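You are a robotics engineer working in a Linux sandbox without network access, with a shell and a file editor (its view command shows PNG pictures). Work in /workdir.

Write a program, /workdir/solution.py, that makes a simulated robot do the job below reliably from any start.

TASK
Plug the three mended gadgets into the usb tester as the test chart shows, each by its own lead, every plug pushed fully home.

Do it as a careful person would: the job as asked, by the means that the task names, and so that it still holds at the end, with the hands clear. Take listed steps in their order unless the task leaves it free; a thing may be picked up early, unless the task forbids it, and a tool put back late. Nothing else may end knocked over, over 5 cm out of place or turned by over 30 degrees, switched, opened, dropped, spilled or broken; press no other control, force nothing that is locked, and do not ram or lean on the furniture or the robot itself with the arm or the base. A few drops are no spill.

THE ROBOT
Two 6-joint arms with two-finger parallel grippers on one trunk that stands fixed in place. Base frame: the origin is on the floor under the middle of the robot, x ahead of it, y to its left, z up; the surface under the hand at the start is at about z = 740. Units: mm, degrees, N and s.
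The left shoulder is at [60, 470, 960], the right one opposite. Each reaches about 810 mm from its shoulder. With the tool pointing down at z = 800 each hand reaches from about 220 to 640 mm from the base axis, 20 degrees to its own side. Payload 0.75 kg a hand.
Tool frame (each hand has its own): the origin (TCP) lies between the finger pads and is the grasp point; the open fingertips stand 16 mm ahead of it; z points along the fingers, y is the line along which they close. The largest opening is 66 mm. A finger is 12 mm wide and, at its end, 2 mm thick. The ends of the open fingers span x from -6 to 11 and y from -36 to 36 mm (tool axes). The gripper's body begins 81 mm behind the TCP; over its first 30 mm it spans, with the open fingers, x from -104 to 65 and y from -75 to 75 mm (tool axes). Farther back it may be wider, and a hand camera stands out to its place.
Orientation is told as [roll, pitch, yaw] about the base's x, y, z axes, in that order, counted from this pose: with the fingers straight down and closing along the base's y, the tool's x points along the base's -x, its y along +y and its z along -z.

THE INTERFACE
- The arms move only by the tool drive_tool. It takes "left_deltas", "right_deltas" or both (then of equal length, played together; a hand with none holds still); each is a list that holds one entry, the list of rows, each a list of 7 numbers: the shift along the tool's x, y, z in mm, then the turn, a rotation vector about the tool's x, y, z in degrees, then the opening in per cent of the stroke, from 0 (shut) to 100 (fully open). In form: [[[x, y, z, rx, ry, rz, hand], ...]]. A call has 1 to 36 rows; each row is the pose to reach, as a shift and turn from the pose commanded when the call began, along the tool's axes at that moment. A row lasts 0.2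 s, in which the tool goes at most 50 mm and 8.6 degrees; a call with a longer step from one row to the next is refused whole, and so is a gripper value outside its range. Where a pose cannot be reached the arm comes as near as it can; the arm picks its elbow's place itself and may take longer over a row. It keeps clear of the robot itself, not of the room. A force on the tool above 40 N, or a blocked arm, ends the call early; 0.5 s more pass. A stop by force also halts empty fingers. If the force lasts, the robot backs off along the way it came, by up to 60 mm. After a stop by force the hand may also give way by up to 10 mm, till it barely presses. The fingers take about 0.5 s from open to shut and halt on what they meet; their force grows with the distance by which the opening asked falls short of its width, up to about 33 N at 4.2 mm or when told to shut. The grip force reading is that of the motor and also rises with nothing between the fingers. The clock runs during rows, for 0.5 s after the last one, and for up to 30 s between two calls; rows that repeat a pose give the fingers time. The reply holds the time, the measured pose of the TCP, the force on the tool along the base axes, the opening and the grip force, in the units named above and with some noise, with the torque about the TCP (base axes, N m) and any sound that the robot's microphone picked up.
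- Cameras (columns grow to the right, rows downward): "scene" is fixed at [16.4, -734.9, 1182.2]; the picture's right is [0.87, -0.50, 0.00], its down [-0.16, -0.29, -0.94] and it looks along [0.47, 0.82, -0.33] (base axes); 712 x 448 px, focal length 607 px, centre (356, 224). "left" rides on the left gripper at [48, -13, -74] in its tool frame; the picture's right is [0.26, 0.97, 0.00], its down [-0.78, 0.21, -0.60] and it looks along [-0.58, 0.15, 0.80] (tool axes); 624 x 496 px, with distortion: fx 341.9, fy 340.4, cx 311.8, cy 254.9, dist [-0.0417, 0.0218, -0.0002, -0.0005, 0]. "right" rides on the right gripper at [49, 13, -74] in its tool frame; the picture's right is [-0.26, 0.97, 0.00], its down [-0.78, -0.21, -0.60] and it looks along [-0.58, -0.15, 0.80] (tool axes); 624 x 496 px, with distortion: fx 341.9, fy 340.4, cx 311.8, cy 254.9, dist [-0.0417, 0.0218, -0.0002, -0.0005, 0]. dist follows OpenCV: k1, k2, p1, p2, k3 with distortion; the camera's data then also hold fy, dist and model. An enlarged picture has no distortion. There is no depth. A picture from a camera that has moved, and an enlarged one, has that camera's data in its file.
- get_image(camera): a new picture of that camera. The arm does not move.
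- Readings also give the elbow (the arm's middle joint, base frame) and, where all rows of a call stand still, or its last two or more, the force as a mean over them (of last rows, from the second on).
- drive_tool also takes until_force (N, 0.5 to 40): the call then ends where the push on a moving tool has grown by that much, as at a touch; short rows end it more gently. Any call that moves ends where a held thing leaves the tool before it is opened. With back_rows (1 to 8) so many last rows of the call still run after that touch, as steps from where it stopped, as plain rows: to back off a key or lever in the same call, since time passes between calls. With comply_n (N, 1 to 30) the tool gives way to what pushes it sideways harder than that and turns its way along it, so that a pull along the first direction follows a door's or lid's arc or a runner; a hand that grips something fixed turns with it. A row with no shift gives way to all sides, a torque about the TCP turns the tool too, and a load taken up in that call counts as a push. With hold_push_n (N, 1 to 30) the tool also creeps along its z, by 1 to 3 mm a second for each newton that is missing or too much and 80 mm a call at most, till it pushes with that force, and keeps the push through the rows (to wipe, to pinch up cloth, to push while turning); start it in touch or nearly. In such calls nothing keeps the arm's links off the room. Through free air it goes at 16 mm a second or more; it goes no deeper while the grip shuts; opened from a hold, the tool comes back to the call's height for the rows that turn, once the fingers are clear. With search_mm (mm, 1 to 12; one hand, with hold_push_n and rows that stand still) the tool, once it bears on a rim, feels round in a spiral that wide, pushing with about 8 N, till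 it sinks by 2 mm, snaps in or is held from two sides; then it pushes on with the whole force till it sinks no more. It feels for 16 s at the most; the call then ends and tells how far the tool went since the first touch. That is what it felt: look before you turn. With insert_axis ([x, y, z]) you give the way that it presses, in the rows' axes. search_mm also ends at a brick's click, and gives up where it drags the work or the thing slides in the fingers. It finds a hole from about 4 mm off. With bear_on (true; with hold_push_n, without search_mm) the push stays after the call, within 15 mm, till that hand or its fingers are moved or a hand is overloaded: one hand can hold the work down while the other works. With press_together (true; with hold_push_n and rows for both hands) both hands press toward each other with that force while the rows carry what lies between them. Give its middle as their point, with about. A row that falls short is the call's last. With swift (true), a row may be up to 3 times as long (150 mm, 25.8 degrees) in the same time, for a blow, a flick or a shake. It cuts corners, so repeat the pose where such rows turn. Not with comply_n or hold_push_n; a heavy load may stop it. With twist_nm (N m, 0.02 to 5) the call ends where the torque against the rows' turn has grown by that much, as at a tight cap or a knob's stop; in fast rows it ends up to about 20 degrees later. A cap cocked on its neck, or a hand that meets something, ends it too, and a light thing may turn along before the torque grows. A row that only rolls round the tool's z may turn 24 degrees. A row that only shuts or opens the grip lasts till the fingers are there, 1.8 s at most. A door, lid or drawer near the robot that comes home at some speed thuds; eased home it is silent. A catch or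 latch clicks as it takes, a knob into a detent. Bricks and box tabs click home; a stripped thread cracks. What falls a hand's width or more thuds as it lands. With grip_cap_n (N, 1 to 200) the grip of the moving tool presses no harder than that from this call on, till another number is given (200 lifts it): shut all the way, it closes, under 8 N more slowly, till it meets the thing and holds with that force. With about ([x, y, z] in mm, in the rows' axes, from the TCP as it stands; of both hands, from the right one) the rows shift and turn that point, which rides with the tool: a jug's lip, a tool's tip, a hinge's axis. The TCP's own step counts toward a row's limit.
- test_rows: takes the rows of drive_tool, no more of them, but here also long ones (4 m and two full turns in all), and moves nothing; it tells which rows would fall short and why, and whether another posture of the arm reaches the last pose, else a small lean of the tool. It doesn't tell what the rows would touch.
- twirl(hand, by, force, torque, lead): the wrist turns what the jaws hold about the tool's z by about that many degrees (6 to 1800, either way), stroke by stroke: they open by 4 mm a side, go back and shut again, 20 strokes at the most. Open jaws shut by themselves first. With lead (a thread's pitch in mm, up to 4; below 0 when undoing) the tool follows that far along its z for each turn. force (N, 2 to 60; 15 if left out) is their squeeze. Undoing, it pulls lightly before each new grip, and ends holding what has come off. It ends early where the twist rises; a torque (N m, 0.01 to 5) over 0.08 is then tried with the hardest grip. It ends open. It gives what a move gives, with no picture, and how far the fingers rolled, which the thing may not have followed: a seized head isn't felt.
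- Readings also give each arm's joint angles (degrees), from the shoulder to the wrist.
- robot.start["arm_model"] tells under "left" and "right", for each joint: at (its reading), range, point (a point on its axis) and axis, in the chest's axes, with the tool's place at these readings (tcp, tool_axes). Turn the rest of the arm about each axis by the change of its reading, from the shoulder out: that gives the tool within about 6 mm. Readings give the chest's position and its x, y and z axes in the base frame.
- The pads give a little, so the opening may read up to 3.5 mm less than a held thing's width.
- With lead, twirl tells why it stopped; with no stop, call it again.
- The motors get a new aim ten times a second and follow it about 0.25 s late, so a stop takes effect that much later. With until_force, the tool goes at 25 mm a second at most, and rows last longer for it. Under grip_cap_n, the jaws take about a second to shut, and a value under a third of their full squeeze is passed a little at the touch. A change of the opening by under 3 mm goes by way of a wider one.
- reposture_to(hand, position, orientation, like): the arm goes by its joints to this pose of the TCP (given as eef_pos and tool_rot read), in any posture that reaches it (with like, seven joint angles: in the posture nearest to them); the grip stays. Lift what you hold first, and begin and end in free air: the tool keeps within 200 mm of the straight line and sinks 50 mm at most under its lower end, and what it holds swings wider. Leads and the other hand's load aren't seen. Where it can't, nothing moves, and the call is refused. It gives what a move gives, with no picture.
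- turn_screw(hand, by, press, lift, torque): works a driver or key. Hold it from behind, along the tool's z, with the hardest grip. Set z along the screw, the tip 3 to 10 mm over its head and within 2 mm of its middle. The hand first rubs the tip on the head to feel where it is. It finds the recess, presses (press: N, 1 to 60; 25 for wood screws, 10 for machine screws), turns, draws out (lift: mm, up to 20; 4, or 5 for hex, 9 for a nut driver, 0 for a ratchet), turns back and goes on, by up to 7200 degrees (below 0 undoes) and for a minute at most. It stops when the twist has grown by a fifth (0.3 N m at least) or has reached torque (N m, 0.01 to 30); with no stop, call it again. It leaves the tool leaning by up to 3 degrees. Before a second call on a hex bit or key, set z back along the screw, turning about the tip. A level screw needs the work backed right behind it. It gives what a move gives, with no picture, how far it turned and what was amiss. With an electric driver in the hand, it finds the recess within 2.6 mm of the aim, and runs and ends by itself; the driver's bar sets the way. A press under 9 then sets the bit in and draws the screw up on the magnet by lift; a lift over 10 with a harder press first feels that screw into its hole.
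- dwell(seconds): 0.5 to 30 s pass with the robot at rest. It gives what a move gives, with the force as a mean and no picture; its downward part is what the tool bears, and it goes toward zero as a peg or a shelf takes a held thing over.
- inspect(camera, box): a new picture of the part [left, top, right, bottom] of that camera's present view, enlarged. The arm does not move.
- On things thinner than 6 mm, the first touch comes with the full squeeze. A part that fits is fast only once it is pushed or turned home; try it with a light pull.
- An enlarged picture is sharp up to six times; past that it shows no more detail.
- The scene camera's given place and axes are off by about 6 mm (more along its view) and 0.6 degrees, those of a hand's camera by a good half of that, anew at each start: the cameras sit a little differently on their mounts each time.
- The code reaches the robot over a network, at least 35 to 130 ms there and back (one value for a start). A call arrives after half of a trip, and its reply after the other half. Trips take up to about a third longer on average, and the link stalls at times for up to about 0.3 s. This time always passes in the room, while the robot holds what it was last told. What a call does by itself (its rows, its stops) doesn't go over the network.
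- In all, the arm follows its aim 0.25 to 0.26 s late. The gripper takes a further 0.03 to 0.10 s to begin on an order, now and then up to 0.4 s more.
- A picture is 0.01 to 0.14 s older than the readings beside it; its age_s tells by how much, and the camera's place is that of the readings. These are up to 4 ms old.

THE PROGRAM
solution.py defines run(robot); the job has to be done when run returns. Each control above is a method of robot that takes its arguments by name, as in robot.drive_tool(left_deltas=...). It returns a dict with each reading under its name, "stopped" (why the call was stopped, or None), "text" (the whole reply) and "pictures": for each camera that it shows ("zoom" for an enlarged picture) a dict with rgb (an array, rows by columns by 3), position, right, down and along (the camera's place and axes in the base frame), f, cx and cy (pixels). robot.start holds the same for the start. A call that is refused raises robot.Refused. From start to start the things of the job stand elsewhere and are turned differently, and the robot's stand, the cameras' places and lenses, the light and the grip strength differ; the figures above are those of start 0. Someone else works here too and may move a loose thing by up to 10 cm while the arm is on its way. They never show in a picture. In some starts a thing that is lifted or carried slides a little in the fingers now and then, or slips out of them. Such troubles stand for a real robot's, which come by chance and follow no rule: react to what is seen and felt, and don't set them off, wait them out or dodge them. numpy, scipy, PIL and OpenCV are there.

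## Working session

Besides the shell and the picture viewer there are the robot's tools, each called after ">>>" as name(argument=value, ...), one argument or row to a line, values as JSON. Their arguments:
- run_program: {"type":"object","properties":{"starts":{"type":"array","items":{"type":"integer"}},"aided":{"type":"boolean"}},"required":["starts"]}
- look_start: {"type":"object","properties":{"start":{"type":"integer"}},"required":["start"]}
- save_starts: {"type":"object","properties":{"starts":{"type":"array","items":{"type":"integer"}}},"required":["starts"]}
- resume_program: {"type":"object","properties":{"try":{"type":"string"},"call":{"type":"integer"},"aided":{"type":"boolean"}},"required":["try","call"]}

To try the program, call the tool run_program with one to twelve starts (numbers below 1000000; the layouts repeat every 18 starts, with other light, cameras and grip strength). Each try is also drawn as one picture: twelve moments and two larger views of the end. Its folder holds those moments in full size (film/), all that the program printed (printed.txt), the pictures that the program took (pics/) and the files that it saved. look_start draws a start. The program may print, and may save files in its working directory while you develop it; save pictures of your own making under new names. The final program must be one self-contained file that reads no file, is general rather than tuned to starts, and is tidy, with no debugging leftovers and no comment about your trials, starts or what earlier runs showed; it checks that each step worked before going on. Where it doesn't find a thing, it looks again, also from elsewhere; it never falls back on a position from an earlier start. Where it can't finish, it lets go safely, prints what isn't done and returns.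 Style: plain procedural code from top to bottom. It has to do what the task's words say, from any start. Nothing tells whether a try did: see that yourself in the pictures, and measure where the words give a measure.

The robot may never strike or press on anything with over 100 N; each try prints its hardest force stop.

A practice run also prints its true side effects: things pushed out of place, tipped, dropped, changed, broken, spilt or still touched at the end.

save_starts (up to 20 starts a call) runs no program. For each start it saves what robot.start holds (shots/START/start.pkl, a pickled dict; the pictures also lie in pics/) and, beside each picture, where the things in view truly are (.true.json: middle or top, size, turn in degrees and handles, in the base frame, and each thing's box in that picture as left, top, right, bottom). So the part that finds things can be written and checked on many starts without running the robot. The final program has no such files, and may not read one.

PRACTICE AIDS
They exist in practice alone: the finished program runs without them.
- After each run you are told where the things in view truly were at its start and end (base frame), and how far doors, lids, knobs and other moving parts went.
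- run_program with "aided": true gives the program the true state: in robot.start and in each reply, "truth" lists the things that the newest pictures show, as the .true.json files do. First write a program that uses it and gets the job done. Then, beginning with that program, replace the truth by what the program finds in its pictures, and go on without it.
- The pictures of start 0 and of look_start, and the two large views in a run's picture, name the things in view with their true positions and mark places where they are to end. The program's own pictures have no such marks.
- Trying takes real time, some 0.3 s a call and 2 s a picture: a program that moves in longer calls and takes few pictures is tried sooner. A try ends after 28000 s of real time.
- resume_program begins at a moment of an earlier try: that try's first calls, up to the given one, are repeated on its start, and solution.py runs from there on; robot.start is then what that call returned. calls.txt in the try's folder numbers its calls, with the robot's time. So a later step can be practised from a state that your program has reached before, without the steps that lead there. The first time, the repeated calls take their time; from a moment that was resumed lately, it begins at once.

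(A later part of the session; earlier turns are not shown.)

```bash
cd /workdir && sed -n 850,1257p solution.py
```

```text
def socket_grasp(socket):
    """The hand and the grasp for a plug that sticks in its socket."""
    grasp = direct_grasp(socket, seat(socket))
    if grasp is None:
        raise Trouble(f'no hand reaches {socket}')
    return grasp


def crowding(view, P):
    """How much of the place that a plug at P and the fingers round it need is seen to be other than bare board."""
    points = apply(view['board'] @ P, [(x, y, -4) for x in range(-10, 31, 4) for y in range(-20, 21, 4)])
    pixels = project(view, points)
    return (sample(view['free'], pixels) * (1 - sample(view['materials'][..., BOARD], pixels)) + 0.1 *
            (1 - sample(view['free'], pixels))).mean()


def relay(view, colour, socket, P):
    """A hand, a grasp and a place to move a plug to, so that it can be plugged in from there; or None."""
    kind = SOCKETS[socket][2]
    others = [T[:3, 3] for name, T in WORLD['plugs'].items() if name != (colour, kind)]
    far_end = [T[:3, 3] for name, T in WORLD['plugs'].items() if name[0] == colour and name[1] != kind]
    slack = [max(300, norm(apply(P, [-24, 0, 0]) - end)) for end in far_end]
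    places = [lying(kind, x, y, yaw) for x in (-140, -115, -90, -65, -40) for y in range(-220, 221, 20)
              for yaw in (-90, -45, 0, 45, 90)]
    places = [Q for Q in places if norm(Q[:2, 3] - P[:2, 3]) > 15 and all(norm(Q[:3, 3] - o) > 45 for o in others)
              and all(norm(apply(Q, [-24, 0, 0]) - end) <= length for end, length in zip(far_end, slack))]
    places.sort(key=lambda Q: norm(Q[:2, 3] - P[:2, 3]) + abs(heading(inv(P) @ Q)) + 500 * crowding(view, Q))
    grasps = [(strain(hand, P @ G, OPEN) + abs(pitch - 25) / 15 + 2 * backward + abs(along), hand, G)
              for hand in HANDS for backward in (False, True) for pitch in (30, 15, 0, -15) for along in (0, -8, 8)
              for G in [shift(along) @ grasp_on(kind, pitch, backward)]]
    grasps = sorted((g for g in grasps if np.isfinite(g[0])), key=lambda g: g[0])
    for spare in (25, 10):
        takers = [hand for hand in HANDS if wrist_distance(hand, seat(socket) @ grasp_on(kind, 40)) < LONGEST_REACH]
        for _, hand, G in grasps:
            roll = posture(hand, P @ G)[5]
            for Q in places:
                near = min(wrist_distance(taker, Q @ grasp_on(kind, 30)) for taker in takers) if takers else np.inf
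                if max(near, wrist_distance(hand, Q @ G)) < LONGEST_REACH - spare \
                        and np.isfinite(strain(hand, Q @ G, OPEN)) and abs(posture(hand, Q @ G)[5] - roll) < 200 \
                        and direct_grasp(socket, Q):
                    return hand, G, Q
    return None


# ---------------------------------------------------------------- steps of the job

def parking(hand):
    return shift(300, 380 * SIDE[hand], 1000) @ DOWN


def park(robot, hand):
    goal = inv(WORLD['board']) @ parking(hand)
    if norm(where(hand)[:3, 3] - goal[:3, 3]) > 30:
        move(robot, hand, [shift(z=max(0, 130 - where(hand)[2, 3])) @ where(hand), goal], opening=66)


def go_to(robot, hand, goals, **options):
    """Parks the other hand, then takes this one over the things and through these poses."""
    park(robot, HANDS[hand == 'left'])
    rise = shift(z=max(0, 110 - where(hand)[2, 3])) @ where(hand)
    return move(robot, hand, ([rise] if where(hand)[2, 3] < 95 else []) + goals, **options)


def hides(view, front, back):
    """Whether a plug at one point of the board frame covers another point in the view."""
    eye = inv(view['board'])[:3, 3]
    return norm(np.cross(unit(back - eye), front - eye)) < 18


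def look_down(robot, x, y, height=130):
    """Looks at a place on the board with the nearer hand and notes the loose plugs in the view."""
    goal = shift(x, y, height) @ DOWN
    hand = min(HANDS, key=lambda h: wrist_distance(h, goal))
    while wrist_distance(hand, goal) > 560:
        toward = apply(inv(WORLD['board']), ARMS[hand]['points'][1]) - goal[:3, 3]
        goal = shift(*10 * unit(toward[:2])) @ goal
    go_to(robot, hand, [goal], opening=66, rest=1)
    view = look(robot, hand)
    if ARMS[hand]['mount share'] < 0.8:
        calibrate_mount(hand, view)
    view['plugs'] = {}
    for colour, sockets in CHART.items():
        seated = [seat(s)[:3, 3] for s in sockets if s in WORLD['done']]
        kinds = [SOCKETS[s][2] for s in sockets if s not in WORLD['done']]
        for score, kind, P in plugs_in_view(view, colour, kinds) if kinds else []:
            if (colour, kind) not in view['plugs'] and not any(hides(view, point, P[:3, 3]) for point in seated):
                view['plugs'][colour, kind] = (score, P)
                if score > 0.62:
                    WORLD['plugs'][colour, kind] = P
    return view


def survey(robot):
    """Finds the board, with the hands' cameras if the scene camera doesn't show it, and the plugs on it."""
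    if not find_board(robot.start['pictures']['scene']) \
            and not any(find_board(take_picture(robot, camera)) for camera in ('scene', *HANDS)):
        for hand in HANDS:
            drive(robot, hand, [parking(hand)], rest=2)
        if not any(find_board(take_picture(robot, camera)) for camera in ('scene', *HANDS)):
            raise Trouble("the work board isn't to be seen")
    for hand in HANDS:
        locate_hand(hand, hand_view(hand, take_picture(robot, hand)))
    for y in (150, -150):
        try:
            look_down(robot, -90, y, 150)
        except Trouble as trouble:
            print(trouble)


def find_plug(robot, colour, kind):
    """Looks for a loose plug, first where it was last seen, then all over the board. Gives the view and its pose."""
    spots = [(x, y) for x in (-50, -125, 15) for y in (170, -170, 0)]
    if (colour, kind) in WORLD['plugs']:
        last = WORLD['plugs'][colour, kind][:2, 3]
        spots = [last] + sorted(spots, key=lambda spot: norm(spot - last))
    best = (0, None, None)
    for count, spot in enumerate(spots):
        view = look_down(robot, *spot)
        place = view['plugs'][colour, kind][1][:2, 3] if (colour, kind) in view['plugs'] else spot
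        if norm(np.subtract(place, spot)) > 40:
            view = look_down(robot, *place)
        if (colour, kind) in view['plugs']:
            best = max(best, (*view['plugs'][colour, kind], view), key=lambda option: option[0])
        if best[0] > 0.62 - 0.03 * count:
            WORLD['plugs'][colour, kind] = best[1]
            return best[2], best[1]
    raise Trouble(f"the {colour} {kind} plug isn't to be seen")


def check_hold(hand, kind):
    if not -2.8 < ARMS[hand]['gap'] - PLUGS[kind][0] < 0.8:
        raise Trouble(f"the {hand} hand doesn't hold the plug")


def see_held(robot, hand, colour, kind, held, also=()):
    """Looks closely at the held plug and at further points. Gives the plug's pose in the tool frame and the view."""
    check_hold(hand, kind)
    view = look(robot, hand)
    close = look_closely(robot, hand, view, [*apply(where(hand) @ held, [(-25, 0, -3), (23, 0, 3)]), *also])
    seen = held_plug(view, close, hand, colour, kind, held)
    if seen is None:
        raise Trouble(f"the {colour} {kind} plug doesn't sit right in the fingers")
    return seen, close


def lower_onto(robot, hand, goal, bias):
    """Lowers the open fingers to a grasp, again and again till they are where they should be. Gives what is left."""
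    for _ in range(5):
        approach(robot, hand, goal, (0, 0, 14), bias, 5)
        miss = difference(where(hand), goal)
        if abs(miss[2]) < 1.2 and norm(miss[:2]) < 2.2:
            break
        bias = np.clip(bias - 0.7 * miss, -9, 9)
    return miss


def pick_up(robot, hand, colour, kind, P, G):
    """Grips a plug that lies at P, higher up if the fingers catch a lead too. Gives its pose in the tool frame."""
    go_to(robot, hand, [shift(z=90) @ P @ G, shift(z=50) @ P @ G], opening=OPEN)
    move(robot, hand, [shift(z=22) @ P @ G], speed=10, rest=2)
    bias = 0.5 * difference(shift(z=22) @ P @ G, where(hand))
    if norm(bias[:3]) > 10 or norm(bias[3:]) > 5:
        raise Trouble(f"the {hand} hand doesn't get over the {colour} {kind} plug")
    for higher in (0, 4):
        view = look(robot, hand)
        poses = around(P, range(-6, 7, 2), range(-12, 13, 4))
        score, P = best_plug(view, colour, colour_map(view, colour), kind, poses)
        if score < 0.4:
            raise Trouble(f"the {colour} {kind} plug doesn't lie where it was seen")
        miss = lower_onto(robot, hand, shift(z=higher) @ lying(kind, *P[:2, 3], heading(P)) @ G, bias)
        grip(robot, hand, 0)
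        if higher or ARMS[hand]['gap'] < PLUGS[kind][0] + 0.8:
            break
        grip(robot, hand, OPEN)
        move(robot, hand, [shift(z=22) @ P @ G], speed=10, rest=2)
    held = inv(G) @ shift((G @ inv(where(hand)) @ P)[0, 3], 0, -miss[2] - higher)
    return see_held(robot, hand, colour, kind, held)[0]


def carry(robot, hand, kind, held, goals):
    """Lifts the held plug and takes it over the other leads through these poses of the plug."""
    now = where(hand) @ held
    over = [shift(min(0, -30 - T[0, 3]), 0, CARRY_Z - T[2, 3]) @ T for T in (now @ shift(-8), goals[0])]
    move(robot, hand, [T @ inv(held) for T in over + goals], speed=20)
    check_hold(hand, kind)
    look(robot, hand)


def let_go(robot, hand):
    grip(robot, hand, ARMS[hand]['gap'] + 13)
    move(robot, hand, [where(hand) @ shift(z=-12), shift(-10, 0, 45) @ where(hand)], speed=12)


def put_down(robot, hand, kind, held, Q):
    """Lays the held plug on the board at the pose Q."""
    carry(robot, hand, kind, held, [shift(z=25) @ Q])
    move(robot, hand, [Q @ inv(held)], speed=5, rest=2)
    let_go(robot, hand)


def force_on(hand, reading):
    """The force on the tool along the board's axes."""
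    return np.dot(reading.get(hand + '_mean force', reading[hand + '_contact_force']), WORLD['board'][:3, :3])


def push_on(robot, hand, kind, force):
    """Pushes one step farther toward the devices, a short one near the end. Gives the new force."""
    check_hold(hand, kind)
    step = WORLD['board'][:3, 0] * (1.3 if WORLD['snapped'] or norm(force) > HARDEST_PUSH - 5 else 2.5)
    return force_on(hand, drive(robot, hand, [shift(*step) @ ARMS[hand]['command']], speed=1.3, rest=2))


def push_home(robot, hand, kind, tip, friction):
    """Pushes till the plug slides off, won't go on or snaps in, and after a snap on to its stop."""
    begin, force = (where(hand) @ tip)[:3, 3], friction
    for _ in range(18):
        at = (where(hand) @ tip)[:3, 3]
        depth, aside = at[0] - FRONT - PLAY, norm(at[1:] - begin[1:])
        if WORLD['snapped'] or friction[0] - force[0] > np.clip(9 + 3 * depth, 9, 20) or norm(force) > HARDEST_PUSH \
                or depth > PLUGS[kind][2] + 6 or aside > 3 + max(depth, 0):
            break
        force = push_on(robot, hand, kind, force)
    at_snap = force
    for _ in range(6):
        if WORLD['snapped'] and at_snap[0] - force[0] < 4 and norm(force) < HARDEST_PUSH - 2:
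            force = push_on(robot, hand, kind, force)
    relax(robot, hand)


def face_socket(robot, hand, colour, socket, held, bias):
    """Holds the plug before its socket and looks at both, from farther back if plug or fingers hide the mouth.

    Gives the plug's pose in the tool frame, the mouth's pose and the bias that the arm needs here.
    """
    kind = SOCKETS[socket][2]
    for step in range(3):
        goal = shift(-PLUGS[kind][2] - 15 - 3 * step, -SIDE[hand] * step, -1.5 * step) @ seat(socket) @ inv(held)
        for _ in range(3):
            approach(robot, hand, goal, (-15, 0, 0), bias, 3)
            miss = difference(where(hand), goal)
            bias = bias - miss
            if norm(miss[1:3]) < 2:
                break
        held, close = see_held(robot, hand, colour, kind, held, apply(seat(socket), [(HALF_BODY, 0, 4)]))
        if np.isinf(strain(hand, seat(socket) @ inv(held), PLUGS[kind][0], room=0.5)):
            raise Trouble(f"the {colour} {kind} plug can't go home as it sits in the fingers")
        mouth = socket_in_view(close, socket)
        if mouth is not None:
            return held, mouth, bias
    raise Trouble("the socket's mouth isn't to be seen")


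def plug_in(robot, hand, colour, socket, held):
    """Aims the held plug at its socket by the hand's camera, feels for the mouth and pushes the plug home.

    A push makes the tip slide down and toward the other arm, so it's aimed a little above and beside the mouth.
    """
    kind, bias = SOCKETS[socket][2], np.zeros(6)
    carry(robot, hand, kind, held, [seat(socket) @ shift(-PLUGS[kind][2] - 34)])
    for beside, above in ((0.5, 0.4), (0.8, 0.4), (0.5, 1.1), (0.5, -0.3), (-0.1, 0.4)):
        held, mouth, bias = face_socket(robot, hand, colour, socket, held, bias)
        tip, aim = held @ shift(HALF_BODY + PLUGS[kind][2]), shift(0, SIDE[hand] * beside, above) @ mouth
        for _ in range(6):
            reading = approach(robot, hand, shift(3) @ aim @ inv(tip), (-16, 0, 0), bias, 3)
            check_hold(hand, kind)
            look(robot, hand)
            miss = difference(where(hand) @ tip, aim)
            if WORLD['snapped'] or miss[0] > 3.5 or abs(miss[1:3]).max() < 0.7:
                break
            bias[1:] -= 0.7 * miss[1:]
        push_home(robot, hand, kind, tip, force_on(hand, reading))
        if WORLD['snapped']:
            return
    raise Trouble(f"the {colour} {kind} plug doesn't go into its socket")


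def check_socket(robot, colour, socket):
    """Looks at a socket, which no longer counts as done if it's empty. Gives the pose of the plug in it, or None."""
    hand, G = socket_grasp(socket)
    above = shift(-40, 0, 45) @ seat(socket) @ G
    if norm(difference(where(hand), above)) < 50:
        move(robot, hand, [above], opening=OPEN, rest=1)
    else:
        go_to(robot, hand, [shift(z=30) @ above, above], opening=OPEN, rest=1)
    view = look(robot, hand)
    P = plug_in_socket(view, colour, socket)
    if P is None and socket in WORLD['done']:
        close = look_closely(robot, hand, view, apply(seat(socket), [(HALF_BODY, 0, 0)]))
        if socket_in_view(close, socket) is not None:
            WORLD['done'].discard(socket)
    return P


def press_home(robot, socket, P):
    """Grips a plug that sticks in its socket at P and pushes it on."""
    kind, (hand, G) = SOCKETS[socket][2], socket_grasp(socket)
    upright = shift(*P[:3, 3])
    move(robot, hand, [shift(z=25) @ upright @ G], speed=15)
    lower_onto(robot, hand, upright @ G, np.zeros(6))
    friction = force_on(hand, grip(robot, hand, 0)) - [4, 0, 0]
    push_home(robot, hand, kind, inv(where(hand)) @ upright @ shift(HALF_BODY + PLUGS[kind][2]), friction)


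def free_hands(robot, lay_down=True):
    """Opens a hand that is shut. A plug that it holds is first laid down, well clear of the devices."""
    for hand in HANDS:
        if ARMS[hand]['opening'] == 0:
            tool = where(hand)
            if lay_down and ARMS[hand]['gap'] > 3 and tool[2, 3] > 28:
                back = shift(min(0, -50 - tool[0, 3])) @ tool
                move(robot, hand, [back, shift(z=21 - tool[2, 3]) @ back], speed=10, rest=2)
            let_go(robot, hand)


def fetch(robot, colour, socket):
    """Takes a loose plug to its socket, by way of a better place on the board if no hand can do it in one go."""
    kind = SOCKETS[socket][2]
    for _ in range(3):
        view, P = find_plug(robot, colour, kind)
        P = lying(kind, *P[:2, 3], heading(P))
        direct = direct_grasp(socket, P)
        if direct:
            hand, G = direct
            held = pick_up(robot, hand, colour, kind, P, G)
            WORLD['tried'].add(socket)
            return plug_in(robot, hand, colour, socket, held)
        plan = relay(view, colour, socket, P)
        if not plan:
            break
        hand, G, Q = plan
        put_down(robot, hand, kind, pick_up(robot, hand, colour, kind, P, G), Q)
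        WORLD['plugs'][colour, kind] = Q
    raise Trouble(f'no hand gets the {colour} {kind} plug to its socket')


def connect(robot, colour, socket):
    """Gets a lead's plug home in a socket, beginning anew after each trouble."""
    for _ in range(5):
        WORLD['snapped'] = False
        try:
            free_hands(robot)
            sticking = check_socket(robot, colour, socket) if socket in WORLD['tried'] else None
            if sticking is None:
                fetch(robot, colour, socket)
            else:
                press_home(robot, socket, sticking)
        except Trouble as trouble:
            print(f'{colour} lead to {socket}: {trouble}')
        if WORLD['snapped']:
            WORLD['done'].add(socket)
            WORLD['plugs'][colour, SOCKETS[socket][2]] = seat(socket)
            return free_hands(robot, lay_down=False)


def check_all(robot):
    """Looks at each socket. If more plugs were heard to come loose than are missing, presses them till all is well."""
    for pressing in (False, True):
        for colour, socket in sorted(ENDS, key=lambda end: -SOCKETS[end[1]][1]):
            if socket not in WORLD['done'] or pressing and WORLD['latched'] >= len(WORLD['done']):
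                continue
            WORLD['snapped'] = False
            try:
                P = check_socket(robot, colour, socket)
                if pressing and P is not None:
                    press_home(robot, socket, P)
            except Trouble as trouble:
                print(f'checking {socket}: {trouble}')
            free_hands(robot, lay_down=False)


def connect_all(robot):
    """Connects the leads as the chart shows, checks them and connects again what isn't home."""
    for _ in range(3):
        for colour, socket in ENDS:
            if socket not in WORLD['done']:
                connect(robot, colour, socket)
        free_hands(robot)
        check_all(robot)
        if len(WORLD['done']) == len(ENDS):
            return


def clear_hands(robot):
    """Lets go of everything and parks both hands, going on if an arm is stopped on its way."""
    for _ in range(3):
        try:
            free_hands(robot)
            for hand in HANDS:
                park(robot, hand)
            return
        except (Trouble, robot.Refused) as trouble:
            print(trouble)


def run(robot):
    set_up_arms(robot.start)
    WORLD.update(plugs={}, tried=set(), done=set(), snapped=False, latched=0)
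    try:
        survey(robot)
        connect_all(robot)
    except (Trouble, robot.Refused) as trouble:
        print(trouble)
    if 'board' in WORLD:
        clear_hands(robot)
    missing = [f'{colour} lead to {s}' for colour, s in ENDS if s not in WORLD['done']]
    print('Not done: ' + ', '.join(missing) if missing else 'All six plugs are home.')
```

```bash
cd /workdir; ls runs/019_start129; cat runs/019_start129/printed.txt
```

```text
calls.txt
film
film.png
pics
printed.txt
solution.py
All six plugs are home.
```

View /workdir/runs/019_start129/film.png

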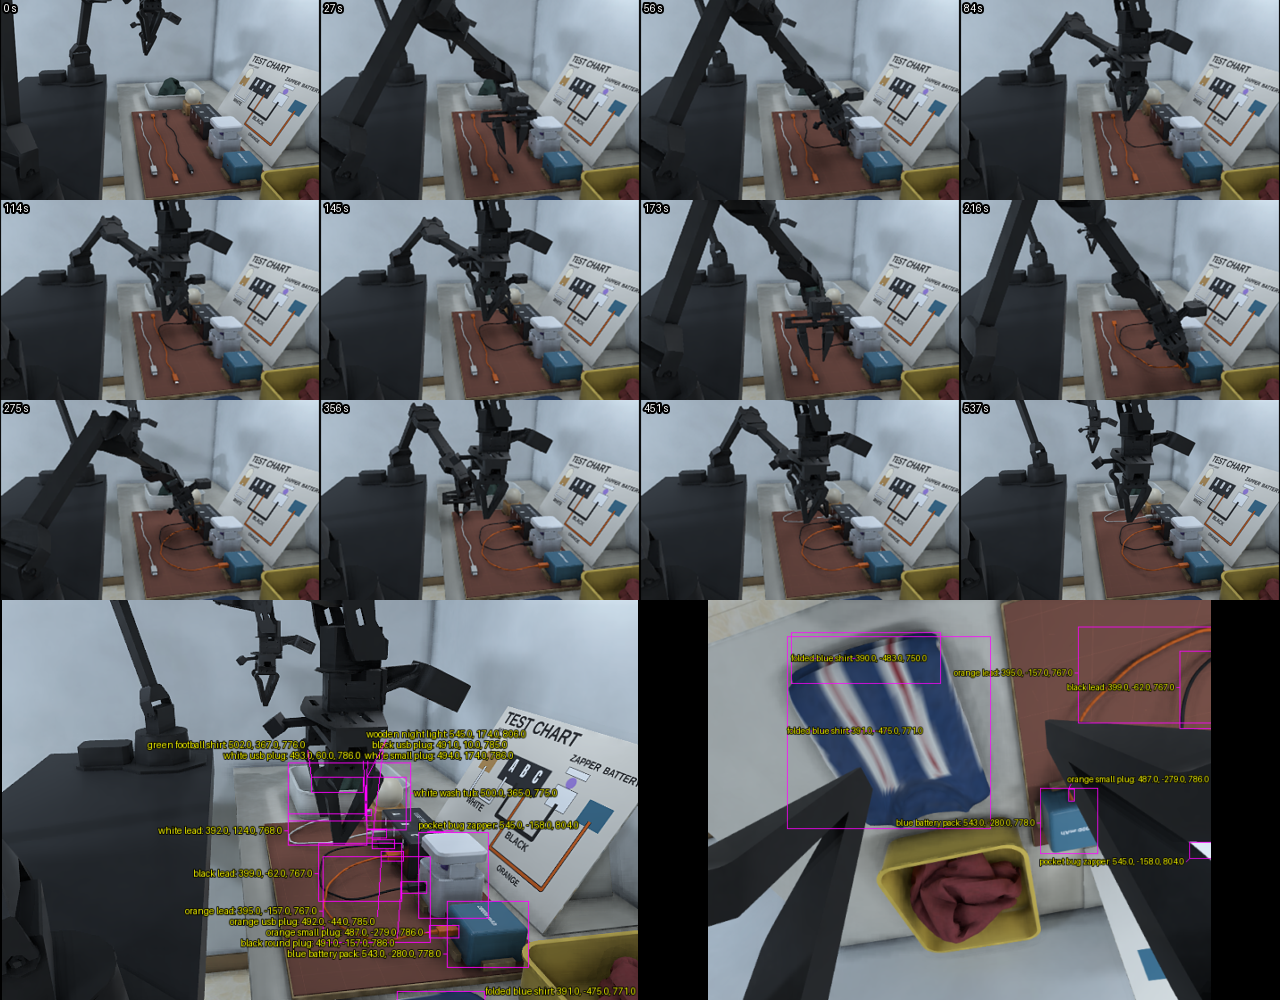

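```bash
cd /workdir && ls runs/019_start129/pics | head -100; ls runs/019_start129/film; ls shots | tr '\n' ' '; ls dev; ls pics | head; ls v | wc -l
```

```text
000_left.json
000_left.png
000_right.json
000_right.png
000_scene.json
000_scene.png
001_left.json
001_left.png
002_right.json
002_right.png
006_left.json
006_left.png
010_right.json
010_right.png
013_right.json
013_right.png
017_right.json
017_right.png
021_right.json
021_right.png
022_zoom.json
022_zoom.png
025_right.json
025_right.png
027_right.json
027_right.png
028_zoom.json
028_zoom.png
031_right.json
031_right.png
034_right.json
034_right.png
051_left.json
051_left.png
055_left.json
055_left.png
059_left.json
059_left.png
060_zoom.json
060_zoom.png
063_left.json
063_left.png
065_left.json
065_left.png
066_zoom.json
066_zoom.png
069_left.json
069_left.png
072_left.json
072_left.png
079_left.json
079_left.png
080_zoom.json
080_zoom.png
083_left.json
083_left.png
086_left.json
086_left.png
088_left.json
088_left.png
107_right.json
107_right.png
111_right.json
111_right.png
116_right.json
116_right.png
117_zoom.json
117_zoom.png
119_right.json
119_right.png
122_right.json
122_right.png
123_zoom.json
123_zoom.png
125_right.json
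125_right.png
128_right.json
128_right.png
130_right.json
130_right.png
144_left.json
144_left.png
146_left.json
146_left.png
151_right.json
151_right.png
154_right.json
154_right.png
155_zoom.json
155_zoom.png
157_right.json
157_right.png
160_right.json
160_right.png
161_zoom.json
161_zoom.png
163_right.json
163_right.png
166_right.json
166_right.png
00_0s.png
01_27s.png
02_56s.png
03_84s.png
04_114s.png
05_145s.png
06_173s.png
07_216s.png
08_275s.png
09_356s.png
10_451s.png
11_537s.png
0 1 10 11 12 13 14 15 16 17 2 3 4 5 6 7 8 9 base0.py
clean_1.py
clean_2.py
col.py
core.py
dbg.py
e1.py
e2.py
e3.py
faults.py
faults2.py
hook.py
jumps.py
lint.py
looks.pkl
mont.py
pokes.py
poses.pkl
stat.py
sumlog.sh
t1.py
t10.py
t11.py
t12.py
t13.py
t14.py
t15.py
t16.py
t17.py
t2.py
t3.py
t4.py
t5.py
t6.py
t7.py
t8.py
t9.py
u1.py
u2.py
u3.py
u4.py
u5.py
u6.py
u7.py
u8.py
v1.py
v2.py
v3.py
v4.py
v5.py
v6.py
v7.py
v8.py
vis0.py
w1.py
w2.py
w3.py
w4.py
w5.py
w6.py
w7.py
x1.py
x10.py
x11.py
x12.py
x2.py
x3.py
x4.py
x5.py
x6.py
x7.py
x8.py
x9.py
y1.py
y2.py
y3.py
y4.py
y5.py
y6.py
y7.py
15
```

```bash
cd /workdir && cat runs/019_start129/calls.txt | sed -n 50,110p | cut -c1-200; cat dev/mont.py; cat build.sh; cat dev/hook.py
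```

```text
50 101.5 s drive_tool
51 101.6 s get_image
52 102.4 s inspect
53 107.9 s drive_tool
54 108.0 s get_image
55 113.9 s drive_tool
56 114.0 s get_image
57 115.8 s drive_tool
58 117.2 s drive_tool
59 118.7 s drive_tool
60 120.1 s drive_tool
61 125.9 s drive_tool
62 126.0 s get_image
63 126.6 s inspect
64 130.8 s drive_tool
65 130.9 s get_image
66 136.7 s drive_tool
67 136.8 s get_image
68 142.8 s drive_tool
69 142.9 s get_image
70 144.8 s drive_tool
71 146.2 s drive_tool
72 147.6 s drive_tool
73 149.0 s drive_tool
74 150.4 s drive_tool
75 151.8 s drive_tool
76 153.2 s drive_tool
77 154.4 s drive_tool
78 155.7 s drive_tool
79 156.9 s drive_tool
80 158.5 s drive_tool
81 159.9 s drive_tool
82 161.7 s drive_tool
83 165.8 s drive_tool
84 168.0 s drive_tool
85 168.1 s get_image
86 172.8 s drive_tool
87 174.6 s drive_tool
88 174.7 s get_image
89 178.4 s drive_tool
90 182.0 s drive_tool
91 183.6 s drive_tool
92 183.7 s get_image
93 184.2 s inspect
94 190.0 s drive_tool
95 190.1 s get_image
96 193.9 s drive_tool
97 194.1 s get_image
98 194.6 s inspect
99 199.0 s drive_tool
100 199.1 s get_image
101 204.4 s drive_tool
102 204.5 s get_image
103 209.8 s drive_tool
104 209.8 s get_image
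105 211.9 s drive_tool
106 213.3 s drive_tool
107 214.7 s drive_tool
108 215.9 s drive_tool
109 217.4 s drive_tool
110 218.8 s drive_tool
import sys,cv2,numpy as np
# mont.py out cols [scale] files...  (hand pictures turned upright)
def mont(ims,cols,labels=None):
    H=max(i.shape[0] for i in ims); W=max(i.shape[1] for i in ims)
    rows=(len(ims)+cols-1)//cols
    out=np.zeros((rows*H,cols*W,3),np.uint8)
    for k,i in enumerate(ims):
        i=np.ascontiguousarray(i)
        if labels: cv2.putText(i,labels[k],(4,16),0,0.5,(0,255,0),1,cv2.LINE_AA)
        out[k//cols*H:k//cols*H+i.shape[0],k%cols*W:k%cols*W+i.shape[1]]=i
    return out
if __name__=='__main__':
    out,cols,sc=sys.argv[1],int(sys.argv[2]),float(sys.argv[3]); fs=sys.argv[4:]
    ims=[]
    for f in fs:
        i=cv2.imread(f)
        if 'scene' not in f and 'film' not in f: i=i[::-1,::-1]
        ims.append(cv2.resize(i,None,fx=sc,fy=sc,interpolation=cv2.INTER_AREA))
    cv2.imwrite(out,mont(ims,cols,[f.split('/')[-1][:-4] for f in fs]))
#!/bin/bash
# build.sh            -> clean solution.py (lines tagged #DEV removed)
# build.sh files...   -> dev solution.py with those files appended ; dev/core.py keeps the #DEV lines, with mute notes
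cd /workdir; (cat src/[a-z]_*.py; printf '\ndef note(*a): pass\ndef brief(T): return untwist(T)\ndef check(*a): pass\n') > dev/core.py
if [ $# = 0 ]; then cat src/[a-z]_*.py | grep -v '#DEV$' > solution.py; else cat src/[a-z]_*.py "$@" > solution.py; fi
python3 -m py_compile solution.py


# ---- development hooks
import pickle, time, copy, traceback
np.set_printoptions(suppress=True, linewidth=220, precision=2)
LOG = []
_f = open('log.txt', 'w')
def note(*a):
    print(f'[{len(LOG)}]', *[round(x, 2) if isinstance(x, float) else x for x in a], file=_f, flush=True)
def state():
    return copy.deepcopy({'arms': ARMS, 'world': {k: v for k, v in WORLD.items()}})
class Proxy:
    def __init__(s, robot): s.robot = robot; s.start = robot.start; s.Refused = robot.Refused; s.truth = robot.start.get('truth'); s.last = robot.start; s.B = None
    def __getattr__(s, name):
        def call(**kw):
            before = state()
            r = getattr(s.robot, name)(**kw)
            q = dict(r); q['pictures'] = {k: {a: b for a, b in p.items() if a != 'rgb'} for k, p in r.get('pictures', {}).items()}
            LOG.append((name, kw, q, before))
            if r.get('truth'): s.truth = r['truth']
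            if 'left_eef_pos' in r: s.last = r
            if r.get('stopped') or r.get('heard', 'snap') != 'snap': note('TEXT', r.get('stopped'), r.get('heard'))
            return r
        return call
def dump(robot):
    pickle.dump({'start': robot.start, 'log': LOG}, open('log.pkl', 'wb'))
def true_thing(robot, name):
    t = [t for t in robot.truth if t['name'] == name]
    return t[0] if t else None
def true_board(robot):
    b = [t for t in robot.start['truth'] if t['name'] == 'brown work board'][0]
    return shift(*b['centre'][:2], 752) @ turn(yaw=b['yaw'] + 90)
def brief(T):
    return np.r_[T[:3, 3], Rotation.from_matrix(T[:3, :3]).as_euler('xyz', degrees=True)]
def status(robot, hand, goal=None, tag=''):
    r = robot.last
    note(tag, 'at', brief(where(hand) @ DOWN), 'miss', difference(where(hand), goal) if goal is not None else '', 'F', r[hand + '_contact_force'], 'gap', r[hand + '_finger_gap'], r[hand + '_finger_force'], 't', r['t'])
def zoom_at(robot, hand, view, point, z):
    u, v = project(view, np.array(point))
    w, h = 312 / z, 248 / z
    u, v = np.clip(u, w, 624 - w), np.clip(v, h, 496 - h)
    return make_view(robot.inspect(camera=hand, box=[int(u - w), int(v - h), int(u + w), int(v + h)])['pictures']['zoom'])
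def check(robot, colour, kind):
    t = true_thing(robot, f'{colour} {kind} plug') if robot.truth else None
    if not t: return ''
    b = true_thing(robot, 'brown work board')
    if b: robot.B = shift(*b['centre'][:2], 752) @ turn(yaw=b['yaw'] + 90)
    return f"truth {apply(inv(robot.B), t['centre']).round(0)} {(t['yaw'] + 90 - heading(robot.B) + 180) % 360 - 180:.0f} tilt {t['tilt']} {t['foot_top_z']}"
def dev_zoom(robot, hand, view, held):
    if ZOOMS: zoom_at(robot, hand, view, apply(inv(ARMS[hand]['mount']) @ held, [0, 0, 0]), 3)
ZOOMS = False
trial = run
def run(robot):
    robot = Proxy(robot); t0 = time.time(); c0 = time.process_time()
    try: trial(robot)
    except Exception: note(traceback.format_exc()); print(traceback.format_exc())
    note('END', robot.last['t'], time.time() - t0, time.process_time() - c0)
    dump(robot)
```

>>> save_starts(
  starts=[1003,5077,20011,77777,123456,314159,500002,654321,888881,999999,424242,271828],
)

```text
shots/1003: start.pkl, pics/000_scene.true.json, pics/000_right.true.json, pics/000_left.true.json
shots/5077: start.pkl, pics/000_scene.true.json, pics/000_right.true.json, pics/000_left.true.json
shots/20011: start.pkl, pics/000_scene.true.json, pics/000_right.true.json, pics/000_left.true.json
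shots/77777: start.pkl, pics/000_scene.true.json, pics/000_right.true.json, pics/000_left.true.json
shots/123456: start.pkl, pics/000_scene.true.json, pics/000_right.true.json, pics/000_left.true.json
shots/314159: start.pkl, pics/000_scene.true.json, pics/000_right.true.json, pics/000_left.true.json
shots/500002: start.pkl, pics/000_scene.true.json, pics/000_right.true.json, pics/000_left.true.json
shots/654321: start.pkl, pics/000_scene.true.json, pics/000_right.true.json, pics/000_left.true.json
shots/888881: start.pkl, pics/000_scene.true.json, pics/000_right.true.json, pics/000_left.true.json
shots/999999: start.pkl, pics/000_scene.true.json, pics/000_right.true.json, pics/000_left.true.json
shots/424242: start.pkl, pics/000_scene.true.json, pics/000_right.true.json, pics/000_left.true.json
shots/271828: start.pkl, pics/000_scene.true.json, pics/000_right.true.json, pics/000_left.true.json
```

```bash
cd /workdir && python3 dev/mont.py v/charts.png 3 0.75 $(for s in 1003 5077 20011 77777 123456 314159 500002 654321 888881 999999 424242 271828; do echo shots/$s/pics/000_scene.png; done); ls runs/019_start129/pics | tr '\n' ' ' | sed 's/[0-9]*_[a-z]*.json//g'
```

```text
 000_left.png  000_right.png  000_scene.png  001_left.png  002_right.png  006_left.png  010_right.png  013_right.png  017_right.png  021_right.png  022_zoom.png  025_right.png  027_right.png  028_zoom.png  031_right.png  034_right.png  051_left.png  055_left.png  059_left.png  060_zoom.png  063_left.png  065_left.png  066_zoom.png  069_left.png  072_left.png  079_left.png  080_zoom.png  083_left.png  086_left.png  088_left.png  107_right.png  111_right.png  116_right.png  117_zoom.png  119_right.png  122_right.png  123_zoom.png  125_right.png  128_right.png  130_right.png  144_left.png  146_left.png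  151_right.png  154_right.png  155_zoom.png  157_right.png  160_right.png  161_zoom.png  163_right.png  166_right.png  168_right.png  171_right.png  173_right.png  191_left.png  194_left.png  198_left.png  199_zoom.png  201_left.png  203_left.png  204_zoom.png  206_left.png  209_left.png  221_right.png  224_right.png  228_left.png  231_left.png  232_zoom.png  235_left.png  237_left.png  238_zoom.png  240_left.png  242_left.png  245_left.png  247_left.png  249_left.png  264_left.png  266_left.png  269_left.png  272_right.png  274_right.png  276_right.png 
```

View /workdir/v/charts.png

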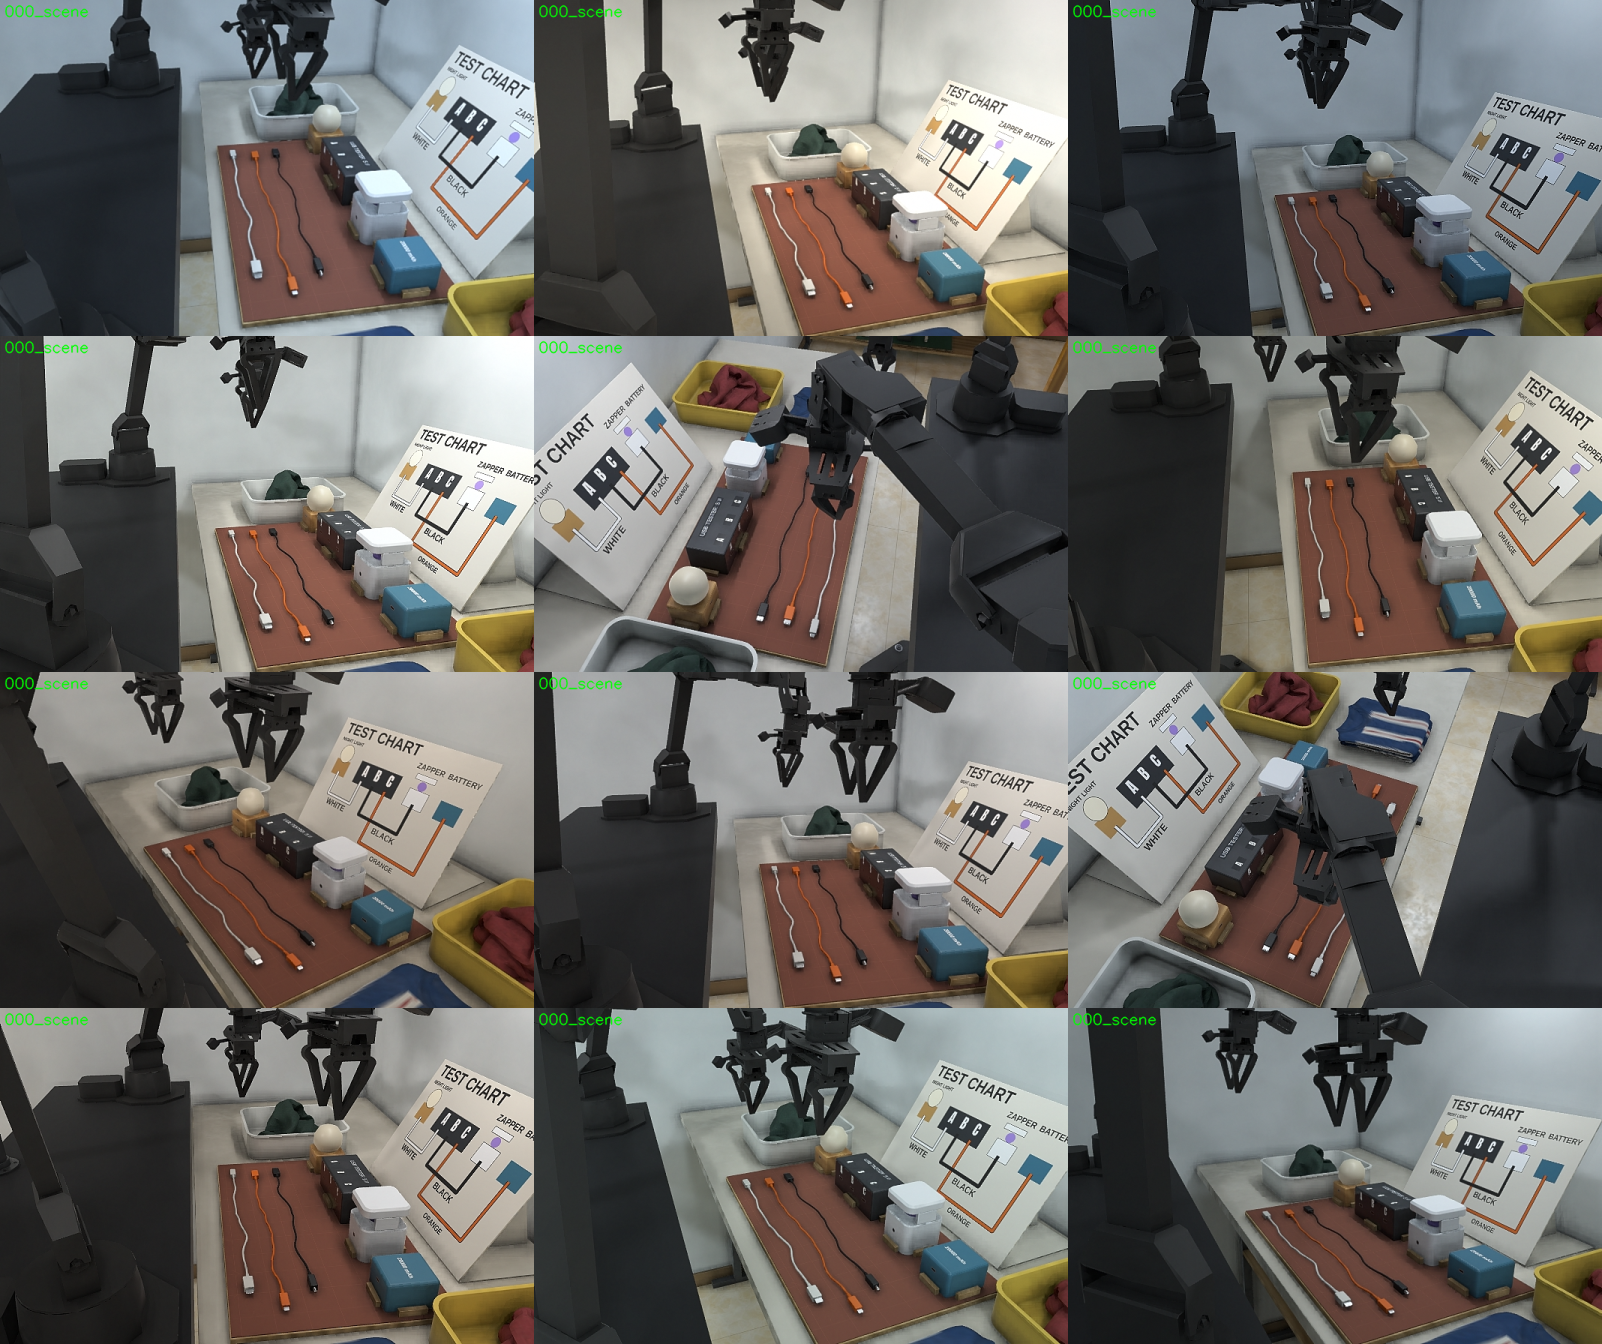

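```bash
cd /workdir && P=runs/019_start129/pics; python3 dev/mont.py v/a129.png 3 0.85 $P/080_zoom.png $P/088_left.png $P/144_left.png $P/161_zoom.png $P/173_right.png $P/238_zoom.png $P/249_left.png $P/266_left.png $P/269_left.png
```

```text
(no output)
```

View /workdir/v/a129.png

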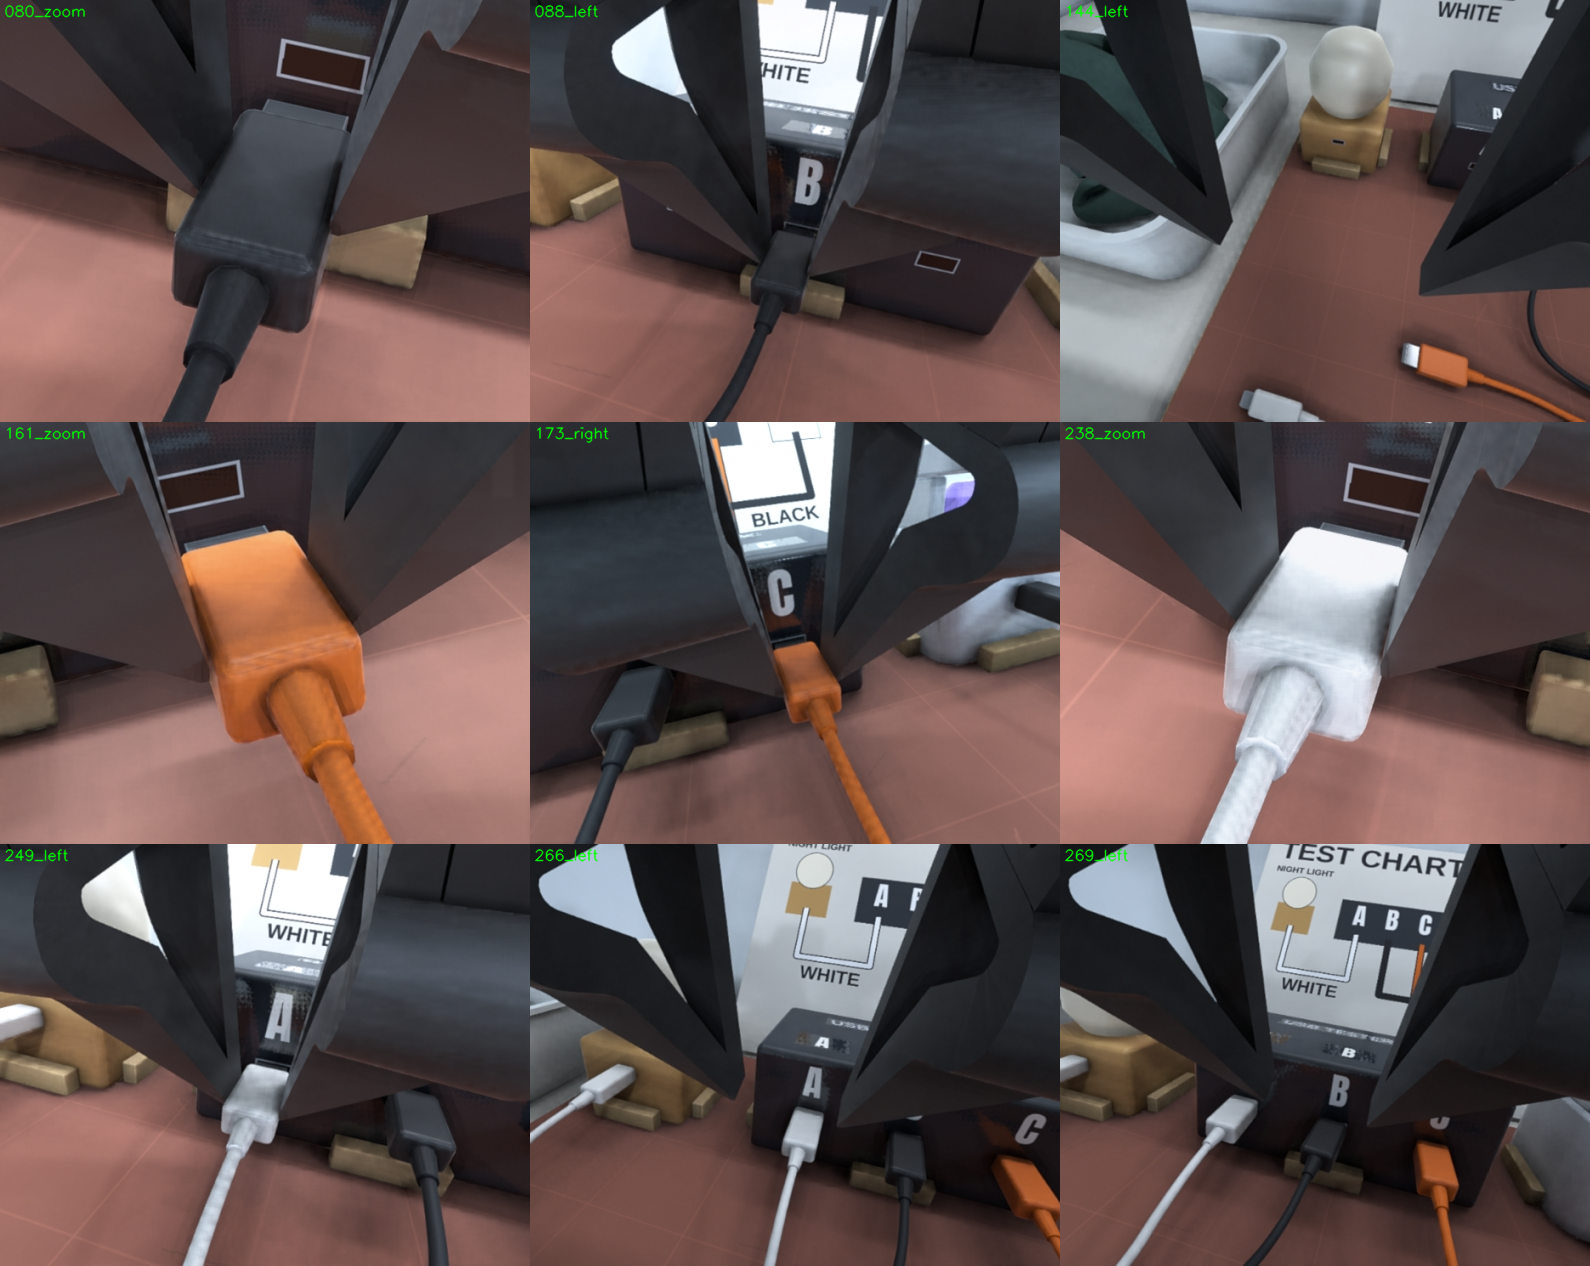

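>>> save_starts(
  starts=[129],
)

```text
shots/129: start.pkl, pics/000_scene.true.json, pics/000_right.true.json, pics/000_left.true.json
```

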